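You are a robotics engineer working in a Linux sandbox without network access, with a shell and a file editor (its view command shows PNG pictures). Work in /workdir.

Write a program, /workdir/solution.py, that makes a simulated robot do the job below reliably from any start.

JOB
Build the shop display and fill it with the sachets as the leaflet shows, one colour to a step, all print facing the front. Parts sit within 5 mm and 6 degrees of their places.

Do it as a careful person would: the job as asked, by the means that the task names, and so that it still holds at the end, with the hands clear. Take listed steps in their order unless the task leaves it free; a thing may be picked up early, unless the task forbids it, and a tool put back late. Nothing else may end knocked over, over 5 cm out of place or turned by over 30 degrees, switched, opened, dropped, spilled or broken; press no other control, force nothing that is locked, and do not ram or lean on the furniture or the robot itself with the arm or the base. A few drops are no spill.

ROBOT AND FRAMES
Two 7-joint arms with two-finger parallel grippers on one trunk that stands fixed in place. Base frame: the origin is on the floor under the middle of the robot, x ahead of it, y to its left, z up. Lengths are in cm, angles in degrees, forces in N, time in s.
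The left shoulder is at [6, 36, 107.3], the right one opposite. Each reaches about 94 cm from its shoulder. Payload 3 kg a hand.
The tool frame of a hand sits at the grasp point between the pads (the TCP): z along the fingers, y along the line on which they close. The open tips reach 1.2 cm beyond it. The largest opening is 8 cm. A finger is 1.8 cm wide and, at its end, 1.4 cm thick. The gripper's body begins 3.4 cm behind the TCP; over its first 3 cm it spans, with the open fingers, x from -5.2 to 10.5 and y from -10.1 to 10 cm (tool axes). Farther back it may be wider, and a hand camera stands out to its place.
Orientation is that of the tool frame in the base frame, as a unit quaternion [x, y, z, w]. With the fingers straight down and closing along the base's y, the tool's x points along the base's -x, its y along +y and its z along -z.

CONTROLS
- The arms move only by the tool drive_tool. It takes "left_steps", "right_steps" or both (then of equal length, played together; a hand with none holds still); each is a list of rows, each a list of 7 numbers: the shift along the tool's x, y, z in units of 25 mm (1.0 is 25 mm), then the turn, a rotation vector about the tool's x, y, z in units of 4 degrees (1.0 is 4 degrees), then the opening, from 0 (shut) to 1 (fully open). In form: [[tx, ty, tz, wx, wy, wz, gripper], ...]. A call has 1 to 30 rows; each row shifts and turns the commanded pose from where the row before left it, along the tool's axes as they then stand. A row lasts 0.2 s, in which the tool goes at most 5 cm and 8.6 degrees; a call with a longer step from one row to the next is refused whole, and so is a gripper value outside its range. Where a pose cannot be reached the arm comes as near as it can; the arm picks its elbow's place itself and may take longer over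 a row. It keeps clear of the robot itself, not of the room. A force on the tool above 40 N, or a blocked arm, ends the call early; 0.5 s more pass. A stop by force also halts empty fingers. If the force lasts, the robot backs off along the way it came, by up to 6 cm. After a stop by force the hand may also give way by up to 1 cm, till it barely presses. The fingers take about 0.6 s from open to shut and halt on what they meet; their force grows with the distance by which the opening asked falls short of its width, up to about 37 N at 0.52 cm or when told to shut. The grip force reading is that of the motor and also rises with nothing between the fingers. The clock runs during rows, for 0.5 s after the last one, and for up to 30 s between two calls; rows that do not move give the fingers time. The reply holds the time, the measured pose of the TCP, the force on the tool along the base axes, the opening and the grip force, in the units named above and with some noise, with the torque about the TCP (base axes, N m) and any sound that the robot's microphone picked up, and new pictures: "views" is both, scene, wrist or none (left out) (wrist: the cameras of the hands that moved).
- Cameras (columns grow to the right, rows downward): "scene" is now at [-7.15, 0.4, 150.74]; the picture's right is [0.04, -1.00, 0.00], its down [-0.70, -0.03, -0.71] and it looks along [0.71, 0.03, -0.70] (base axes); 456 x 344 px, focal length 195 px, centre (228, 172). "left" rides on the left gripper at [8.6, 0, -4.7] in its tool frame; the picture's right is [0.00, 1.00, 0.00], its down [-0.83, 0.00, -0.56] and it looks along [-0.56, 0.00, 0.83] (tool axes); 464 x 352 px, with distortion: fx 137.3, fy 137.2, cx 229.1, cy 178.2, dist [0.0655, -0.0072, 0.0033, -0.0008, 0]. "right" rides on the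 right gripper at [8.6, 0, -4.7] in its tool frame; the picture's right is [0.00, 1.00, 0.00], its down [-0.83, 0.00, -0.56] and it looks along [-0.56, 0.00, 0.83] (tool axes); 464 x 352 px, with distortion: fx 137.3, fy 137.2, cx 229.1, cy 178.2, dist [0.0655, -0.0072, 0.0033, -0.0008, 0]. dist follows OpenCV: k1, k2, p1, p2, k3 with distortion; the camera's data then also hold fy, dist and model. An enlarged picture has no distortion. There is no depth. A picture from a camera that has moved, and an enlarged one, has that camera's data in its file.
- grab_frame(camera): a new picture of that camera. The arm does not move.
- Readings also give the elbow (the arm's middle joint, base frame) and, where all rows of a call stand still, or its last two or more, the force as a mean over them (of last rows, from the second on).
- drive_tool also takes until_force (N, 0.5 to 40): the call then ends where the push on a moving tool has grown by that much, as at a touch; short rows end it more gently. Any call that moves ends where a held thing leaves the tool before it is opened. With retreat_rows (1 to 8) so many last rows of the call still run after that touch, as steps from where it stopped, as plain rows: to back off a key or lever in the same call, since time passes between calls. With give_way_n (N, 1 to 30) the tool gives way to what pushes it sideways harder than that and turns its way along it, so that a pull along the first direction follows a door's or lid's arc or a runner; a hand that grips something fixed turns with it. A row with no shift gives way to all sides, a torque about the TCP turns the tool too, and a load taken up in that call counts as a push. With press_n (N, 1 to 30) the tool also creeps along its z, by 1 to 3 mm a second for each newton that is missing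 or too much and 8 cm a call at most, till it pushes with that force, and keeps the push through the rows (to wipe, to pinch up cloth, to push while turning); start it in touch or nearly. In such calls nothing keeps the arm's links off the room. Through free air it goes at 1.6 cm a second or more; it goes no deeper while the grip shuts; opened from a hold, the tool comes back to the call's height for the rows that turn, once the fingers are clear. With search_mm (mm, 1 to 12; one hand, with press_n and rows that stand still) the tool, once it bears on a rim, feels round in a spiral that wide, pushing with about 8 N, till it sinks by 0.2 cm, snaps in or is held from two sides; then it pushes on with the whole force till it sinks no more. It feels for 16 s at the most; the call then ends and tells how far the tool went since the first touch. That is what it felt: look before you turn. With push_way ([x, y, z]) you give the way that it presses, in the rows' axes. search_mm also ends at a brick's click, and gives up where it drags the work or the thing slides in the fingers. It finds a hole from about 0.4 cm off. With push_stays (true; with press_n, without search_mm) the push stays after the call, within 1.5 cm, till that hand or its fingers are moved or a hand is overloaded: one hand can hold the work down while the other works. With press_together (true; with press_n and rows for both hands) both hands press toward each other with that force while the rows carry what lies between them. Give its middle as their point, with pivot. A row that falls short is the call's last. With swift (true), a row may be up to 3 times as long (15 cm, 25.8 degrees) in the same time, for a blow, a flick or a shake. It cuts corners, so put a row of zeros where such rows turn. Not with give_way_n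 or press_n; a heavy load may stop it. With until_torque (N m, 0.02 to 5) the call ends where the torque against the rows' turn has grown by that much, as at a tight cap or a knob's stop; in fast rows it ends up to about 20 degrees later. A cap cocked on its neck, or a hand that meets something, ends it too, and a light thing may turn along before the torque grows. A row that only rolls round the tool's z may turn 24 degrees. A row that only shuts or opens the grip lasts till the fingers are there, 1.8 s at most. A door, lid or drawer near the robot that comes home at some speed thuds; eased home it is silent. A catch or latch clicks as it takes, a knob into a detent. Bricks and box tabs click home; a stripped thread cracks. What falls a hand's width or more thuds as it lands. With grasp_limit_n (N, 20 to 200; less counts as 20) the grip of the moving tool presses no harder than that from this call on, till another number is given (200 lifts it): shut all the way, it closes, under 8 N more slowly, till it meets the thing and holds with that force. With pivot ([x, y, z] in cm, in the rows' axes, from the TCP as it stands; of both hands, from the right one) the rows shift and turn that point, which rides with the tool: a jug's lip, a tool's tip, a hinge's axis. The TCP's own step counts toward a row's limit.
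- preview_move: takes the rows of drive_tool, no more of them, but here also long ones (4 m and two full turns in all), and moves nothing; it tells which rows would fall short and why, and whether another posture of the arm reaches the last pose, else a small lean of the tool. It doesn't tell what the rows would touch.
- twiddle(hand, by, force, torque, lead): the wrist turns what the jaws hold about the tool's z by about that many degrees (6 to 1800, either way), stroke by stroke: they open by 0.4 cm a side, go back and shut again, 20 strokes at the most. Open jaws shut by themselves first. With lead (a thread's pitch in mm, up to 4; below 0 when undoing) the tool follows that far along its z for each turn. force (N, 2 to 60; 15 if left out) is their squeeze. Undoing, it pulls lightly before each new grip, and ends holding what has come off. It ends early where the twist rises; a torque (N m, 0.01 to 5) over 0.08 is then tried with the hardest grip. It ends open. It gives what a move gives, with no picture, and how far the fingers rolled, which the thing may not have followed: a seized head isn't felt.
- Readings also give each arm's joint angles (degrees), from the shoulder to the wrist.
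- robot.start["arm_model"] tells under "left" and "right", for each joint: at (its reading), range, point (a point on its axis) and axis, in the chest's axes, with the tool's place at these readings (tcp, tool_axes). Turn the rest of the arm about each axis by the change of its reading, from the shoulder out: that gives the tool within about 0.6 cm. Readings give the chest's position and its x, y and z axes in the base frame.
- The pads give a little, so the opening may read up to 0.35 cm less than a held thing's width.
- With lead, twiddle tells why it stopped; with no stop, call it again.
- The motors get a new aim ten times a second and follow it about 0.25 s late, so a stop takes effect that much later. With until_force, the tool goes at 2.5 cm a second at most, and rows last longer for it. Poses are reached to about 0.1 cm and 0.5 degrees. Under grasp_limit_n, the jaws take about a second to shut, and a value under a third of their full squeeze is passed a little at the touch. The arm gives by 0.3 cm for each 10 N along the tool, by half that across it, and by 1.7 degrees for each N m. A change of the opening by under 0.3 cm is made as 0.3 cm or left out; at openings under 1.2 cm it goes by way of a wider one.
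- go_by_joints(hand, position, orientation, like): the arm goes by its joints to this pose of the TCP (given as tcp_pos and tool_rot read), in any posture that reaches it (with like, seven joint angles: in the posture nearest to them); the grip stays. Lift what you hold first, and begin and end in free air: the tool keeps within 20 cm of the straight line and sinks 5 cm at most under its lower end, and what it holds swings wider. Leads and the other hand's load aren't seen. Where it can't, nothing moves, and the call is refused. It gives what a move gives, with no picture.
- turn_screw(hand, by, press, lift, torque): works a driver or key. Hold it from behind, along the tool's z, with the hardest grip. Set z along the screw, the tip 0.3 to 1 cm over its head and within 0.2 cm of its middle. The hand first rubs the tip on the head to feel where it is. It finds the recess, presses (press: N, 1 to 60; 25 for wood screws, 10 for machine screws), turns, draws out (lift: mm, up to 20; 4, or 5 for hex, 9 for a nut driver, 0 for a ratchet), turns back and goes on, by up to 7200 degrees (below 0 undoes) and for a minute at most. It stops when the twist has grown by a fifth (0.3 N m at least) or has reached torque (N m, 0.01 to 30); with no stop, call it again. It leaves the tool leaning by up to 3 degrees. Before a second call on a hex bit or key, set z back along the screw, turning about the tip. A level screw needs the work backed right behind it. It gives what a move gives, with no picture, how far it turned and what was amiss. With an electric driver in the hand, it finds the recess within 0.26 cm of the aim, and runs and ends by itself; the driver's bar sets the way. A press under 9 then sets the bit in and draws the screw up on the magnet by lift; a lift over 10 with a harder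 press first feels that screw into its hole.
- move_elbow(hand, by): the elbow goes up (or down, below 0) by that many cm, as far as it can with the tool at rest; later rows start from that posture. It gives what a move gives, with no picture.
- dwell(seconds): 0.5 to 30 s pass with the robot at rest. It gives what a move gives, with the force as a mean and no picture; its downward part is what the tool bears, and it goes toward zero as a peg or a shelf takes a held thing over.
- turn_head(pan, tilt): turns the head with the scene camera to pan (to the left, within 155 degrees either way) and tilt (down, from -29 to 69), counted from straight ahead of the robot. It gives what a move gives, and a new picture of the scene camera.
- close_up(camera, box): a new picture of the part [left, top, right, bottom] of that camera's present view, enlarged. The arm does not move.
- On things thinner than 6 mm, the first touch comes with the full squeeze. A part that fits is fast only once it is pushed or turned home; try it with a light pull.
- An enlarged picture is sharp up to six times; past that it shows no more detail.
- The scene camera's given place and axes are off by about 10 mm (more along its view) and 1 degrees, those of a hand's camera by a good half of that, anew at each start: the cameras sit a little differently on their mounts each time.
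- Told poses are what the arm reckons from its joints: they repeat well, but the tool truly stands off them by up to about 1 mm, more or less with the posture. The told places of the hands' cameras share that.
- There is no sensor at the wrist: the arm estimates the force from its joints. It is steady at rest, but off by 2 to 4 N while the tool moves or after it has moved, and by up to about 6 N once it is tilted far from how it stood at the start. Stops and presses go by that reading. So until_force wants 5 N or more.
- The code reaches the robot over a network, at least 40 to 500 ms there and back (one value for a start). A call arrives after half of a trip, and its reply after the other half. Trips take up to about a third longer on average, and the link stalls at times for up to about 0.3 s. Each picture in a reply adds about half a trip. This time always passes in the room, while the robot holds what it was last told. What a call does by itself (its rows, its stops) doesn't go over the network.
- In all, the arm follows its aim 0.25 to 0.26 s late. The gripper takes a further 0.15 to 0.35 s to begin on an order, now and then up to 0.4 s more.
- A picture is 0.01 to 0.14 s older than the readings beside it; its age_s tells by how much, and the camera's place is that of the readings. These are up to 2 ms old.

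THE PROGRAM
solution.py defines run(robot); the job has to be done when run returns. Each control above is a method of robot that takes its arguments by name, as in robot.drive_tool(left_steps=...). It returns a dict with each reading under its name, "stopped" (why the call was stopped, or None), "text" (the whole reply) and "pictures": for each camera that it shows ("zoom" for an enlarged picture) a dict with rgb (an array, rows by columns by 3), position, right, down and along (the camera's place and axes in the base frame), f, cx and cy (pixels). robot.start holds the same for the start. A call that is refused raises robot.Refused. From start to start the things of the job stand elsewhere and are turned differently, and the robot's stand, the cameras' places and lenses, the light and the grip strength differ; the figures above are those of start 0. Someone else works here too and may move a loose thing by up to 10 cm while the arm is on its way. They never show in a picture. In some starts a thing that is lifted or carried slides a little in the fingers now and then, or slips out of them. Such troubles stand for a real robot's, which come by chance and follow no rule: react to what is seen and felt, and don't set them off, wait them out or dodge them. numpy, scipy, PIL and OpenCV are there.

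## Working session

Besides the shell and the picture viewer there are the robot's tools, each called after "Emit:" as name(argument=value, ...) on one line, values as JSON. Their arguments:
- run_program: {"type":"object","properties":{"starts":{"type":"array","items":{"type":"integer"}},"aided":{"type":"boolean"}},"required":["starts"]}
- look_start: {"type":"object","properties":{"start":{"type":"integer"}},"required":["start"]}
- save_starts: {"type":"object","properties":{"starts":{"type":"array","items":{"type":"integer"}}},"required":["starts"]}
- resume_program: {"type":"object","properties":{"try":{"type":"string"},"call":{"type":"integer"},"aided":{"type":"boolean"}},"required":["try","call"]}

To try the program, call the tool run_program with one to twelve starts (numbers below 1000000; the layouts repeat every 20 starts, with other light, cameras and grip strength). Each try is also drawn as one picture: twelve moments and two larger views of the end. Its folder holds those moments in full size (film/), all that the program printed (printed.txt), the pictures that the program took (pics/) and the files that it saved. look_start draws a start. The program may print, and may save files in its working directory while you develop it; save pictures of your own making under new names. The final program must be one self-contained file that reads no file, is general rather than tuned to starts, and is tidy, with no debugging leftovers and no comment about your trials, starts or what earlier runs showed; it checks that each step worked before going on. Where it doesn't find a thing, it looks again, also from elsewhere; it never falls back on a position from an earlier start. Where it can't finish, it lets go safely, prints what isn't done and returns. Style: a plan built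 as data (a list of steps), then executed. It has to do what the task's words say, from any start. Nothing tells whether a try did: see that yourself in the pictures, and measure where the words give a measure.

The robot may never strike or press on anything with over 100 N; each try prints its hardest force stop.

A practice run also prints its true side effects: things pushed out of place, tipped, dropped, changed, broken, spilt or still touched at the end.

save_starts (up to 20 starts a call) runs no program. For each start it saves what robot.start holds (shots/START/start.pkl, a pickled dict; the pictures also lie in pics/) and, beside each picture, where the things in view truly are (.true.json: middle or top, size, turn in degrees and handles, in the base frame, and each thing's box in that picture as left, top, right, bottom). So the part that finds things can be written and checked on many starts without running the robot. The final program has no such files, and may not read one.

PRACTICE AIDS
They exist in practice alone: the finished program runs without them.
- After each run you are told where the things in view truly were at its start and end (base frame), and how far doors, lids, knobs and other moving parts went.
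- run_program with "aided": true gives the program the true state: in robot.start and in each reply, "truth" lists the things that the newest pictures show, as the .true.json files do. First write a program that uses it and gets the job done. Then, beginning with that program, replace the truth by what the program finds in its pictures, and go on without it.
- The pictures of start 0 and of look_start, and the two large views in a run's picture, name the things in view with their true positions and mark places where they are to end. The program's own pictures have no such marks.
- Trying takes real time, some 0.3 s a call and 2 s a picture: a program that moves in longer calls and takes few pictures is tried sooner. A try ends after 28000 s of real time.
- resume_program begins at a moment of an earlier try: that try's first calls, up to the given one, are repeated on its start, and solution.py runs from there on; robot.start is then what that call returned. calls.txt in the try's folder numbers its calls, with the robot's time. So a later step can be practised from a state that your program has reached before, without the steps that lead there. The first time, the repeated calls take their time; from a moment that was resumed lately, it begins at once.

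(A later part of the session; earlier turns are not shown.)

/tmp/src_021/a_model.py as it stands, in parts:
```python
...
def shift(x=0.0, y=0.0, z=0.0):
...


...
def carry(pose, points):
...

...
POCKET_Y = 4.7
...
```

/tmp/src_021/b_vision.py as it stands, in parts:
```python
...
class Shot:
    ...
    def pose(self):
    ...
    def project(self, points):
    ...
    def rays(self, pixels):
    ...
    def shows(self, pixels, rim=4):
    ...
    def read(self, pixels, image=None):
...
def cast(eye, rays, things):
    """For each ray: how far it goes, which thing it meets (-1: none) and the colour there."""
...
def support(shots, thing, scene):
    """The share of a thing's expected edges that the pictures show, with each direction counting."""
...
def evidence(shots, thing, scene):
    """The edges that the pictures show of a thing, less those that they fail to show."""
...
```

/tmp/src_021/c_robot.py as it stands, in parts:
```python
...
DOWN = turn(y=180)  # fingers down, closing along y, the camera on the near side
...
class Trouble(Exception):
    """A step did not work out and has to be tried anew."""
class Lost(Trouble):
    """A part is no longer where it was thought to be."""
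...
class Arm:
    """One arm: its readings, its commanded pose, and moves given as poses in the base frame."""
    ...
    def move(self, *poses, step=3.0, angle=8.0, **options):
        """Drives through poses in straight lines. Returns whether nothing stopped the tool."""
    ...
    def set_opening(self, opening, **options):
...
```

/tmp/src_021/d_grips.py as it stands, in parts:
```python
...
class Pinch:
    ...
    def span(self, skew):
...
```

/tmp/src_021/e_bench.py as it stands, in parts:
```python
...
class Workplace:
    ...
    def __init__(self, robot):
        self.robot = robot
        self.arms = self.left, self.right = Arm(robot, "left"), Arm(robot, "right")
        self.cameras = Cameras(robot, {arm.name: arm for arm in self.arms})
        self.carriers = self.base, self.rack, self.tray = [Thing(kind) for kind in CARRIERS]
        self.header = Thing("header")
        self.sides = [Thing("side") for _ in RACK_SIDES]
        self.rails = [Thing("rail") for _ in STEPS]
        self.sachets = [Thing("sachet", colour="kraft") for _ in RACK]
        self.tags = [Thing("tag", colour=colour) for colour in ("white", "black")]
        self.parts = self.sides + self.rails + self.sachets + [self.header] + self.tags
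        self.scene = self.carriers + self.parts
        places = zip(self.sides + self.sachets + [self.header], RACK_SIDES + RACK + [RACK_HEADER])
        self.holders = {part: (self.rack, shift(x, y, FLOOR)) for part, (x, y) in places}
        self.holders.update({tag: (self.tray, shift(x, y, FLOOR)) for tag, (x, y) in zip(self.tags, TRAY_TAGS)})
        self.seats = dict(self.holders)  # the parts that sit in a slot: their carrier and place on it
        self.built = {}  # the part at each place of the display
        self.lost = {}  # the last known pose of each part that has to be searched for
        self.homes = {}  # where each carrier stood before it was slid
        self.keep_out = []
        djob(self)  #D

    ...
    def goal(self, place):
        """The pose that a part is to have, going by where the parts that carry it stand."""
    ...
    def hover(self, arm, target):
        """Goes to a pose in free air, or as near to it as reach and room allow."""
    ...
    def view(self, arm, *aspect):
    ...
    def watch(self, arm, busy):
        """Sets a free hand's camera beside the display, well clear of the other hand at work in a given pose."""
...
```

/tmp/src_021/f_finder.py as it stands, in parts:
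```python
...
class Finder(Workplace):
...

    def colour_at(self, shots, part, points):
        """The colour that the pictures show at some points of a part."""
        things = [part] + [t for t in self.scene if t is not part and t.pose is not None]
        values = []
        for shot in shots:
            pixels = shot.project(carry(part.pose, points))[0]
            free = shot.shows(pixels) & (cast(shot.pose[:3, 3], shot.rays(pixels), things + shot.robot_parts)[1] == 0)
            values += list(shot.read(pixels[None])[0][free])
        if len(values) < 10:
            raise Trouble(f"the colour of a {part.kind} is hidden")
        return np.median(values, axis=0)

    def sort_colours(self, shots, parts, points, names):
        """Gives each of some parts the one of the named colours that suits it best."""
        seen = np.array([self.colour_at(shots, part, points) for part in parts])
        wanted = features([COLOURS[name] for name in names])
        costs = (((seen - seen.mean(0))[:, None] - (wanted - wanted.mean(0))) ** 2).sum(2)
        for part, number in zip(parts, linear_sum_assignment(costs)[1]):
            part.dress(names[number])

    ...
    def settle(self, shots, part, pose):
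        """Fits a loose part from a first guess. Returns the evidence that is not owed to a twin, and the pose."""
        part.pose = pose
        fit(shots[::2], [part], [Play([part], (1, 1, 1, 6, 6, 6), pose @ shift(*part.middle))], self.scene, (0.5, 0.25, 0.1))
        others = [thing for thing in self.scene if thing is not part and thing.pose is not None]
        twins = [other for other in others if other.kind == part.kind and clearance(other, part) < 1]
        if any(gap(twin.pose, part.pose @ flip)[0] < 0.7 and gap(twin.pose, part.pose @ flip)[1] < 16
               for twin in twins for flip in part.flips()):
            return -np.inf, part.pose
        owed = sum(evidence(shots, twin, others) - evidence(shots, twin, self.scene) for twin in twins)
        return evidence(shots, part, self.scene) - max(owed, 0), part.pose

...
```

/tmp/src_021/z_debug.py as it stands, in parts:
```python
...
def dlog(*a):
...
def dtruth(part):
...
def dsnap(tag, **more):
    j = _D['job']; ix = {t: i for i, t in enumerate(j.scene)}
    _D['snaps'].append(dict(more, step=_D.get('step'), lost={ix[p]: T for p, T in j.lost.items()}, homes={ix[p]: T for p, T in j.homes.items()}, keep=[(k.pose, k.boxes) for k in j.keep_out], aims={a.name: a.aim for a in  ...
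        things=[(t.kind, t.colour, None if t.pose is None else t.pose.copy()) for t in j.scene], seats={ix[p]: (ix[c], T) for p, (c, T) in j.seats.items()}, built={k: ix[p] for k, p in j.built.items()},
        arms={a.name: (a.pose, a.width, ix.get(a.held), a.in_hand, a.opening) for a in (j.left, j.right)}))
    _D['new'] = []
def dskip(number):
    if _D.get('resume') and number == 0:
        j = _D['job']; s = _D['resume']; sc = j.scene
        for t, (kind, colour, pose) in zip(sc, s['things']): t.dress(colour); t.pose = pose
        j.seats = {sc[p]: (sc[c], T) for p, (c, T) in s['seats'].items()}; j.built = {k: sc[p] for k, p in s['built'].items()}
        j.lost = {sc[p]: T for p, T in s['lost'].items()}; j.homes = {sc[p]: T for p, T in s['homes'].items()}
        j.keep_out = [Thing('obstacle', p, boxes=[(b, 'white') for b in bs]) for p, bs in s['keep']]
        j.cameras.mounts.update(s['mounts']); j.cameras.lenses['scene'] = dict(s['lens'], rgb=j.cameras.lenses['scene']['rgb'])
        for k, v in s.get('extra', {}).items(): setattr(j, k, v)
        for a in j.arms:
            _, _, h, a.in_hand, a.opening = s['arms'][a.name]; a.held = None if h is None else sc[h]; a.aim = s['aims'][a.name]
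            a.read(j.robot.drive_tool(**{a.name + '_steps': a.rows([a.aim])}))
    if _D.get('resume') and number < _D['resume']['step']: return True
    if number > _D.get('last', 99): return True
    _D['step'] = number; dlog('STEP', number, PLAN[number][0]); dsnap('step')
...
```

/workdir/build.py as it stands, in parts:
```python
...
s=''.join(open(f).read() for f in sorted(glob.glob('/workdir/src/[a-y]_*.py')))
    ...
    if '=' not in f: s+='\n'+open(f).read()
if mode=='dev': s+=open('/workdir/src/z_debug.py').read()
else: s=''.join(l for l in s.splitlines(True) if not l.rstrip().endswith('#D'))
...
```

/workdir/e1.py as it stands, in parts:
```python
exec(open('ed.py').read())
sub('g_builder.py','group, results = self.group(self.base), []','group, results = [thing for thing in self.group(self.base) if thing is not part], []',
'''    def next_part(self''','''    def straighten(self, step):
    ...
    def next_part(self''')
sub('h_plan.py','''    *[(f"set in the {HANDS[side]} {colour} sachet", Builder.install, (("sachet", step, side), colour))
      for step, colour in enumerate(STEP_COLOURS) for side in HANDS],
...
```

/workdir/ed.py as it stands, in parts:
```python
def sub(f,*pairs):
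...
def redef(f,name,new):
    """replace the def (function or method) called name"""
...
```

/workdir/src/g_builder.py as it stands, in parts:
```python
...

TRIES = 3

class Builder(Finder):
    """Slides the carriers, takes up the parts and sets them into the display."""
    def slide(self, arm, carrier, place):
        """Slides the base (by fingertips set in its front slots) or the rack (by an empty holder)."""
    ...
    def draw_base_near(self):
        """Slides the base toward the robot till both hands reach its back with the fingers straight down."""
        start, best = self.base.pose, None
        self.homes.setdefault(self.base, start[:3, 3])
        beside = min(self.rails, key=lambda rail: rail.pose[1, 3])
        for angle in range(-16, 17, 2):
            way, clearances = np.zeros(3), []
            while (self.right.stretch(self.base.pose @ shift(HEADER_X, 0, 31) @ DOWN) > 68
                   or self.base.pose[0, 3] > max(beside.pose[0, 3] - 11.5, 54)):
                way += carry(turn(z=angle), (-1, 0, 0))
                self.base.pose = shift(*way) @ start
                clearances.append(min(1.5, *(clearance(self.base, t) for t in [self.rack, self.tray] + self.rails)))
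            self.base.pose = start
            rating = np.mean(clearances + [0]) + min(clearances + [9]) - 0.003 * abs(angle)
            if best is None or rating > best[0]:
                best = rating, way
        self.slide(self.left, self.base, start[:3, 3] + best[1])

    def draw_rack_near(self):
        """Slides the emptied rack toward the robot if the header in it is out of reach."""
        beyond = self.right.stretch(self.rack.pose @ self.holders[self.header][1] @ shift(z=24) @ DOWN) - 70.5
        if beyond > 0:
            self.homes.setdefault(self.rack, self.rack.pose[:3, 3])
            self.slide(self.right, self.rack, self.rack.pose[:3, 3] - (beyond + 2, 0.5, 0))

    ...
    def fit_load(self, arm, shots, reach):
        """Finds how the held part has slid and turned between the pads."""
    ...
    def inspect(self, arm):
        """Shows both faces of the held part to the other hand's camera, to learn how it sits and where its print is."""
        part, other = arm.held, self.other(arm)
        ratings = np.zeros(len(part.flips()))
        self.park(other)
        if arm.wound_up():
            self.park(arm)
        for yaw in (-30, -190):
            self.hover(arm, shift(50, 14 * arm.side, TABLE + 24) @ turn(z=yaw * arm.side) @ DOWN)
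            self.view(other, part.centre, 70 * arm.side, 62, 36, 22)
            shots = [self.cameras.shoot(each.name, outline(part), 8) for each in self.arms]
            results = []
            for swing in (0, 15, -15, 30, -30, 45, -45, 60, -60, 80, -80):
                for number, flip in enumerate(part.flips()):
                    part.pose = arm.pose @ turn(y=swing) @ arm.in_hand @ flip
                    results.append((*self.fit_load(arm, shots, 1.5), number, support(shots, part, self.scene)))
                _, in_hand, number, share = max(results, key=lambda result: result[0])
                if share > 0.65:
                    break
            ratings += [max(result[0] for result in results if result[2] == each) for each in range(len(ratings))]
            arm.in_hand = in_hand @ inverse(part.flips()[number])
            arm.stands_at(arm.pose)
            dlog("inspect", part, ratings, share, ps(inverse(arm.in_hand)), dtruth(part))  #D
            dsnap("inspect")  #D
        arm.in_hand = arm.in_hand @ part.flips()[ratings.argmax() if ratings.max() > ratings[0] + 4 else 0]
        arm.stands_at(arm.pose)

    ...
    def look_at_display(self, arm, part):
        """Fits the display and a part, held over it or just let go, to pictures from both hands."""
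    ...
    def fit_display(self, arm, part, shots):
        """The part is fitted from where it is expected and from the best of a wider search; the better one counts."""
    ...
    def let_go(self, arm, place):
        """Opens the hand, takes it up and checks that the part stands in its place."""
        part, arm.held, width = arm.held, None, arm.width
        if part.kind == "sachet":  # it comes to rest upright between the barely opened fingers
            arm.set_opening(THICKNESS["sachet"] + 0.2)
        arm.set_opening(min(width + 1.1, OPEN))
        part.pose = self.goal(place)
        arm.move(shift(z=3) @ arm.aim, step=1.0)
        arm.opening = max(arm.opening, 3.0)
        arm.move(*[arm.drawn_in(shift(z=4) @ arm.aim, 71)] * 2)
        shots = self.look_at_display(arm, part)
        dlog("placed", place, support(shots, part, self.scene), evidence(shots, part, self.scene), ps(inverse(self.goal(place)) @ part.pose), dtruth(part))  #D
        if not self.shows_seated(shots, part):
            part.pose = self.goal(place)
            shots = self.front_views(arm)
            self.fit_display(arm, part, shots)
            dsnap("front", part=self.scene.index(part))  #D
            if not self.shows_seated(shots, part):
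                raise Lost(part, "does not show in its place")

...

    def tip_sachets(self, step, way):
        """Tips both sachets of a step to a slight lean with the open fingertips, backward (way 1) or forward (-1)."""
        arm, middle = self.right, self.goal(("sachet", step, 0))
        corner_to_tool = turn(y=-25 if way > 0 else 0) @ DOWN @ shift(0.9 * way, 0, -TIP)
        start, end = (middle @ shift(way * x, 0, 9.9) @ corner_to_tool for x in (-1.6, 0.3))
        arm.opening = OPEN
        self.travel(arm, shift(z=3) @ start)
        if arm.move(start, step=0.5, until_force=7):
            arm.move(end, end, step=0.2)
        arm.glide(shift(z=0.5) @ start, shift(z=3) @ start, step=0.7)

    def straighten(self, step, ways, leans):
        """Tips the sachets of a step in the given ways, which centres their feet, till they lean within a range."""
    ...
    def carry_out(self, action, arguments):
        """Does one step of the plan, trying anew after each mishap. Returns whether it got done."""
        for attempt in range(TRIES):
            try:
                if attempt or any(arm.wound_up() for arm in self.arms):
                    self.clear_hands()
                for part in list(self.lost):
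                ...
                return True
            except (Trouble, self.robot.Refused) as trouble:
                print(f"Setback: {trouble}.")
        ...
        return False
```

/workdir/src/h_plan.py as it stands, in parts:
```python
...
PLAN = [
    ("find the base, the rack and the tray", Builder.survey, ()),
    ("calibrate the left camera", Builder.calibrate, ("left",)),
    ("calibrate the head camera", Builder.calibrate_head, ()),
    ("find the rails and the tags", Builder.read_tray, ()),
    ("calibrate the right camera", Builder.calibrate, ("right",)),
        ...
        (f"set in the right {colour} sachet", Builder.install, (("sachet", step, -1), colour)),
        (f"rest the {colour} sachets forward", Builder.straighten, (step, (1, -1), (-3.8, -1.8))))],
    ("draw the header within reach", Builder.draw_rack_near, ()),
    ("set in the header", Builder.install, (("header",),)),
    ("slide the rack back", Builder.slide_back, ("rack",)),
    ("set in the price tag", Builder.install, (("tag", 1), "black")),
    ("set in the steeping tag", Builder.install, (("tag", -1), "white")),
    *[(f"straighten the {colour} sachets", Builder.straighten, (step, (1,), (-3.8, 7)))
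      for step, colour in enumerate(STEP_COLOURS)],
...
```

View /workdir/pics/m.png

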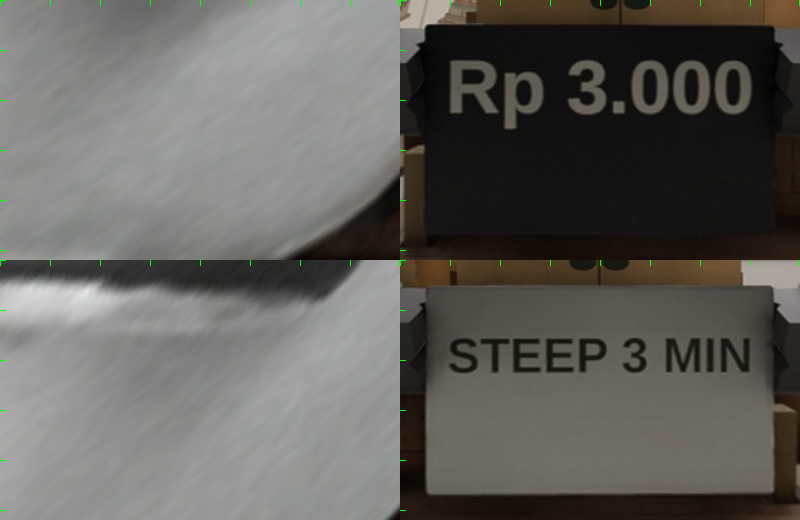

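View /workdir/runs/022_start61/film.png

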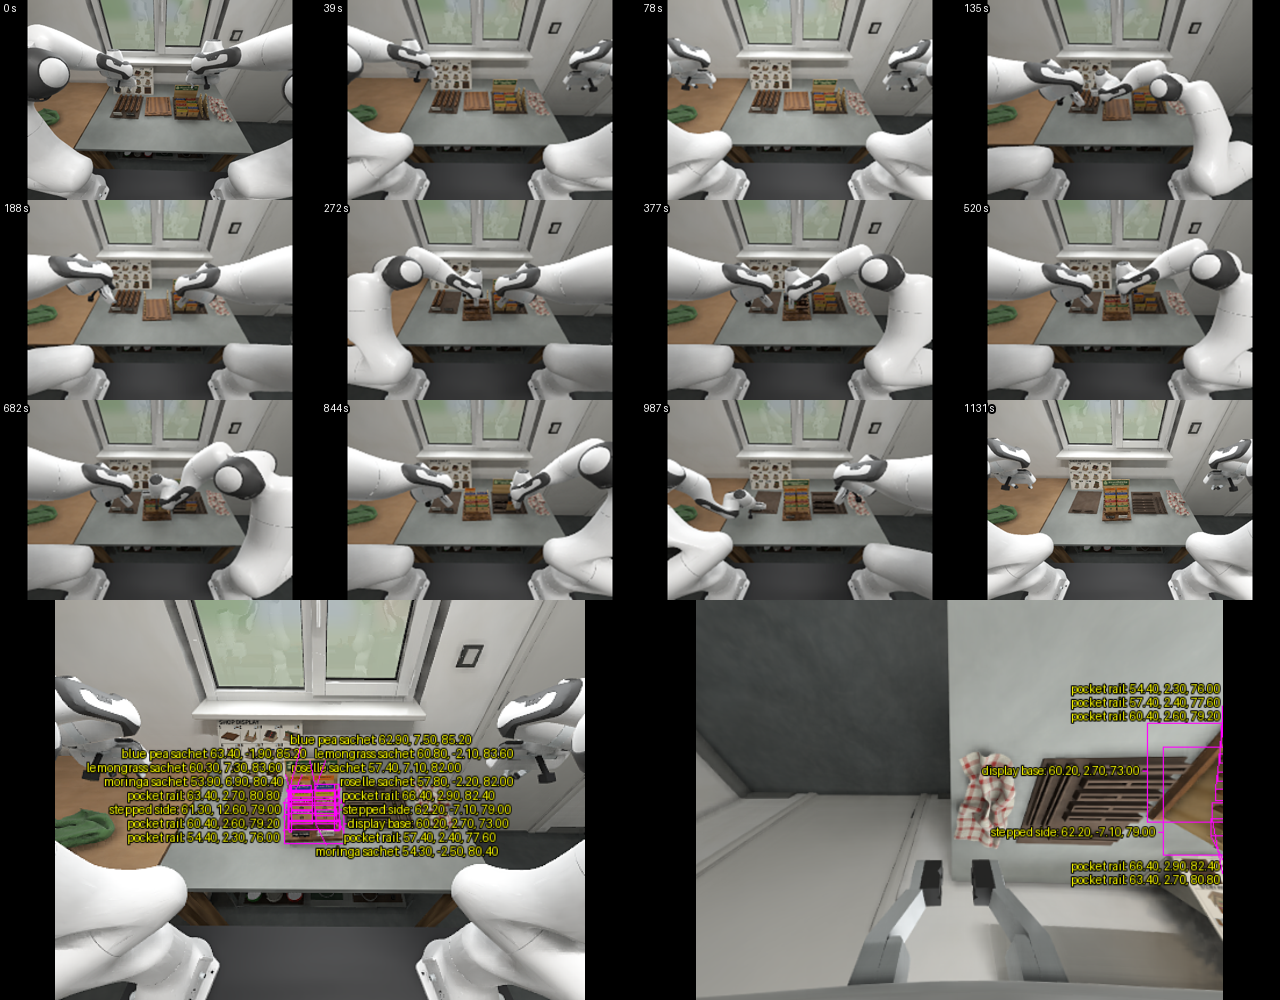

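View /workdir/start0/pics/000_scene.png

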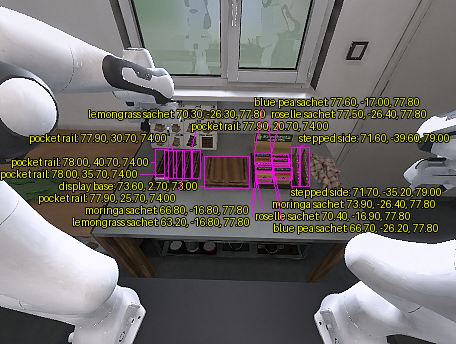

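```bash
cd /workdir && python3 - <<'EOF'
exec(open('ed.py').read())
sub('g_builder.py','TRIES = 3','TRIES = 7',
'''        self.homes.setdefault(self.base, start[:3, 3])
''','',
'''            self.homes.setdefault(self.rack, self.rack.pose[:3, 3])
''','''            if self.rack_home is None:
                self.rack_home = self.rack.pose[:3, 3]
''',
'for x in (-1.6, 0.3))','for x in (-1.6, 0.35 + 0.05 * way))',
'''        if part.kind == "sachet":  # it comes to rest upright between the barely opened fingers
''','''        if part.kind == "sachet":  # it takes its rail to the middle, and settles between the barely opened fingers
            astray = (inverse(self.base.pose) @ self.goal(place))[1, 3] - place[2] * POCKET_Y
            arm.move(shift(*(0.05 - astray) * self.base.pose[:3, 1]) @ arm.aim, step=0.15)
''',
'except (Trouble, self.robot.Refused) as trouble','except (Trouble, self.robot.Refused, ValueError, cv2.error) as trouble')
redef('g_builder.py','slide_back','''    def slide_rack_back(self):
        if self.rack_home is not None:
            self.slide(self.right, self.rack, self.rack_home)
''')
redef('g_builder.py','straighten','''    def straighten(self, step, ways, span):
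        """Tips a step's sachets in the given ways, which centres their feet, till their tops are within a span."""
        arm, sachets = self.right, [self.built["sachet", step, side] for side in (-1, 1)]
        middle = ("sachet", step, 0)
        for attempt in range(3):
            for way in ways if attempt else ():
                self.tip_sachets(middle, way)
            arm.opening = 1.8
            self.watch(self.left, self.goal(middle) @ shift(z=10) @ DOWN)
            self.hover(arm, self.goal(middle) @ shift(z=16) @ DOWN)
            self.fit_display(arm, sachets[1], self.look_at_display(arm, sachets[0]))
            tops = [carry(inverse(self.goal(middle)) @ sachet.pose, (0, 0, 10))[0] for sachet in sachets]
            dlog("tops", np.array(tops), [dtruth(s) for s in sachets])  #D
            if span[0] < min(tops) and max(tops) < span[1]:
                return
        if np.abs(tops).max() > 1.2:
            raise Trouble(f"the sachets of step {step + 1} lean too far")
''')
sub('g_builder.py','def tip_sachets(self, step, way):','def tip_sachets(self, place, way):',
'arm, middle = self.right, self.goal(("sachet", step, 0))','arm, middle = self.right, self.goal(place)',
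'''                    results.append((*self.fit_load(arm, shots, 1.5), number, support(shots, part, self.scene)))
''','''                    rating, in_hand = self.fit_load(arm, shots, 1.5)
                    rating += self.lettering(shots, part)
                    results.append((rating, in_hand, number, support(shots, part, self.scene)))
''')
sub('h_plan.py','(-3.8, -1.8)','(-0.62, -0.3)','(-3.8, 7)','(-0.5, 1.2)','Builder.slide_back, ("rack",)','Builder.slide_rack_back, ()')
sub('e_bench.py','self.homes = {}  # where each carrier stood before it was slid','self.rack_home = None  # where the rack stood, if it has been slid')
sub('z_debug.py','homes={ix[p]: T for p, T in j.homes.items()}, ','extra=dict(rack_home=j.rack_home), ',"; j.homes = {sc[p]: T for p, T in s['homes'].items()}",'')
redef('f_finder.py','colour_at','''    def colours_at(self, shot, part, points):
        """The colours that a picture shows at those of some points on a part's front that are in view."""
        things = [part] + [t for t in self.scene if t is not part and t.pose is not None] + shot.robot_parts
        eye, pixels = shot.pose[:3, 3], shot.project(carry(part.pose, points))[0]
        in_view = shot.shows(pixels) & (cast(eye, shot.rays(pixels), things)[1] == 0)
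        return shot.read(pixels[None])[0][in_view & (carry(inverse(part.pose), eye)[0] < 0)]

    def lettering(self, shots, part):
        """How plainly the pictures show letters where a tag has them, on the scale of evidence."""
        line = [(-0.2, y, z) for y in np.linspace(-2.8, 2.8, 40) for z in (2.65, 2.95)]
        seen = [self.colours_at(shot, part, line)[:, 0] for shot in shots if part.kind == "tag"]
        return sum(50 * min(np.ptp(np.percentile(each, (15, 85))), 0.4) for each in seen if len(each) > 25)
''')
sub('f_finder.py','''        seen = np.array([self.colour_at(shots, part, points) for part in parts])
''','''        seen = [np.concatenate([self.colours_at(shot, part, points) for shot in shots]) for part in parts]
        if min(map(len, seen)) < 10:
            raise Trouble(f"the colour of a {parts[0].kind} is hidden")
        seen = np.array([np.median(each, axis=0) for each in seen])
''','return evidence(shots, part, self.scene) - max(owed, 0), part.pose','return evidence(shots, part, self.scene) + 0.5 * self.lettering(shots, part) - max(owed, 0), part.pose')
EOF
cat > src/old/x2.py <<'EOF'

# practice harness: lets go of some parts in mid-carry, and goes on after a failed step
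_X = dict(todo=set(), rng=None, place=None)
_glide = Arm.glide
def _x_glide(self, *poses, step=3.0):
    if self.held and _X['place'] in _X['todo']:
        _X['todo'].remove(_X['place'])
        path = self.path(list(poses), step); k = int(_X['rng'].integers(1, min(len(path), 26) + 1))
        rows = self.rows(path[:k] + [path[k - 1]] * 2)
        for r in rows[-4:]: r[-1] = min(1, (self.width + 0.8) / 8)
        self.read(self.robot.drive_tool(**{self.name + '_steps': rows})); self.aim = self.pose
        part, self.held = self.held, None
        dlog('DROP', part, k, len(path), part.centre)
        self.set_opening(min(8, self.width + 0.3))
        raise Lost(part, "was let go")
    return _glide(self, *poses, step=step)
Arm.glide = _x_glide
TRIES = 5
def print(*a): pass
def run(robot):
    import builtins
    b = Builder(robot); rng = _X['rng'] = np.random.default_rng(int(robot.start['pictures']['scene']['rgb'].sum()))
    todo = [(0.6, ('side', int(rng.choice([1, -1])))), (1, ('rail', int(rng.integers(5)))), (1, ('header',)), (1, ('tag', int(rng.choice([1, -1])))), (0.5, ('sachet', int(rng.integers(5)), int(rng.choice([1, -1]))))]
    _X['todo'] = {p for w, p in todo if rng.random() < w}
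    for number, (name, action, arguments) in enumerate(PLAN):
        if dskip(number) or action is Builder.straighten: continue
        _X['place'] = arguments[0] if action is Builder.install else None
        if not b.carry_out(action, arguments):
            dlog('FAILED', name); builtins.print('FAILED', name)
            if not _X['place'] or _X['place'][0] in ('side', 'rail'): return
            gone = [a.held for a in b.arms if a.held] + list(b.lost) + [p for p in b.parts if p not in b.seats and p.kind == _X['place'][0]]
            b.lost.clear(); b.carry_out(Builder.put_down, ())
            b.parts = [p for p in b.parts if p not in gone]
EOF
python3 build.py dev src/old/x2.py
```

```text
1971 lines
```

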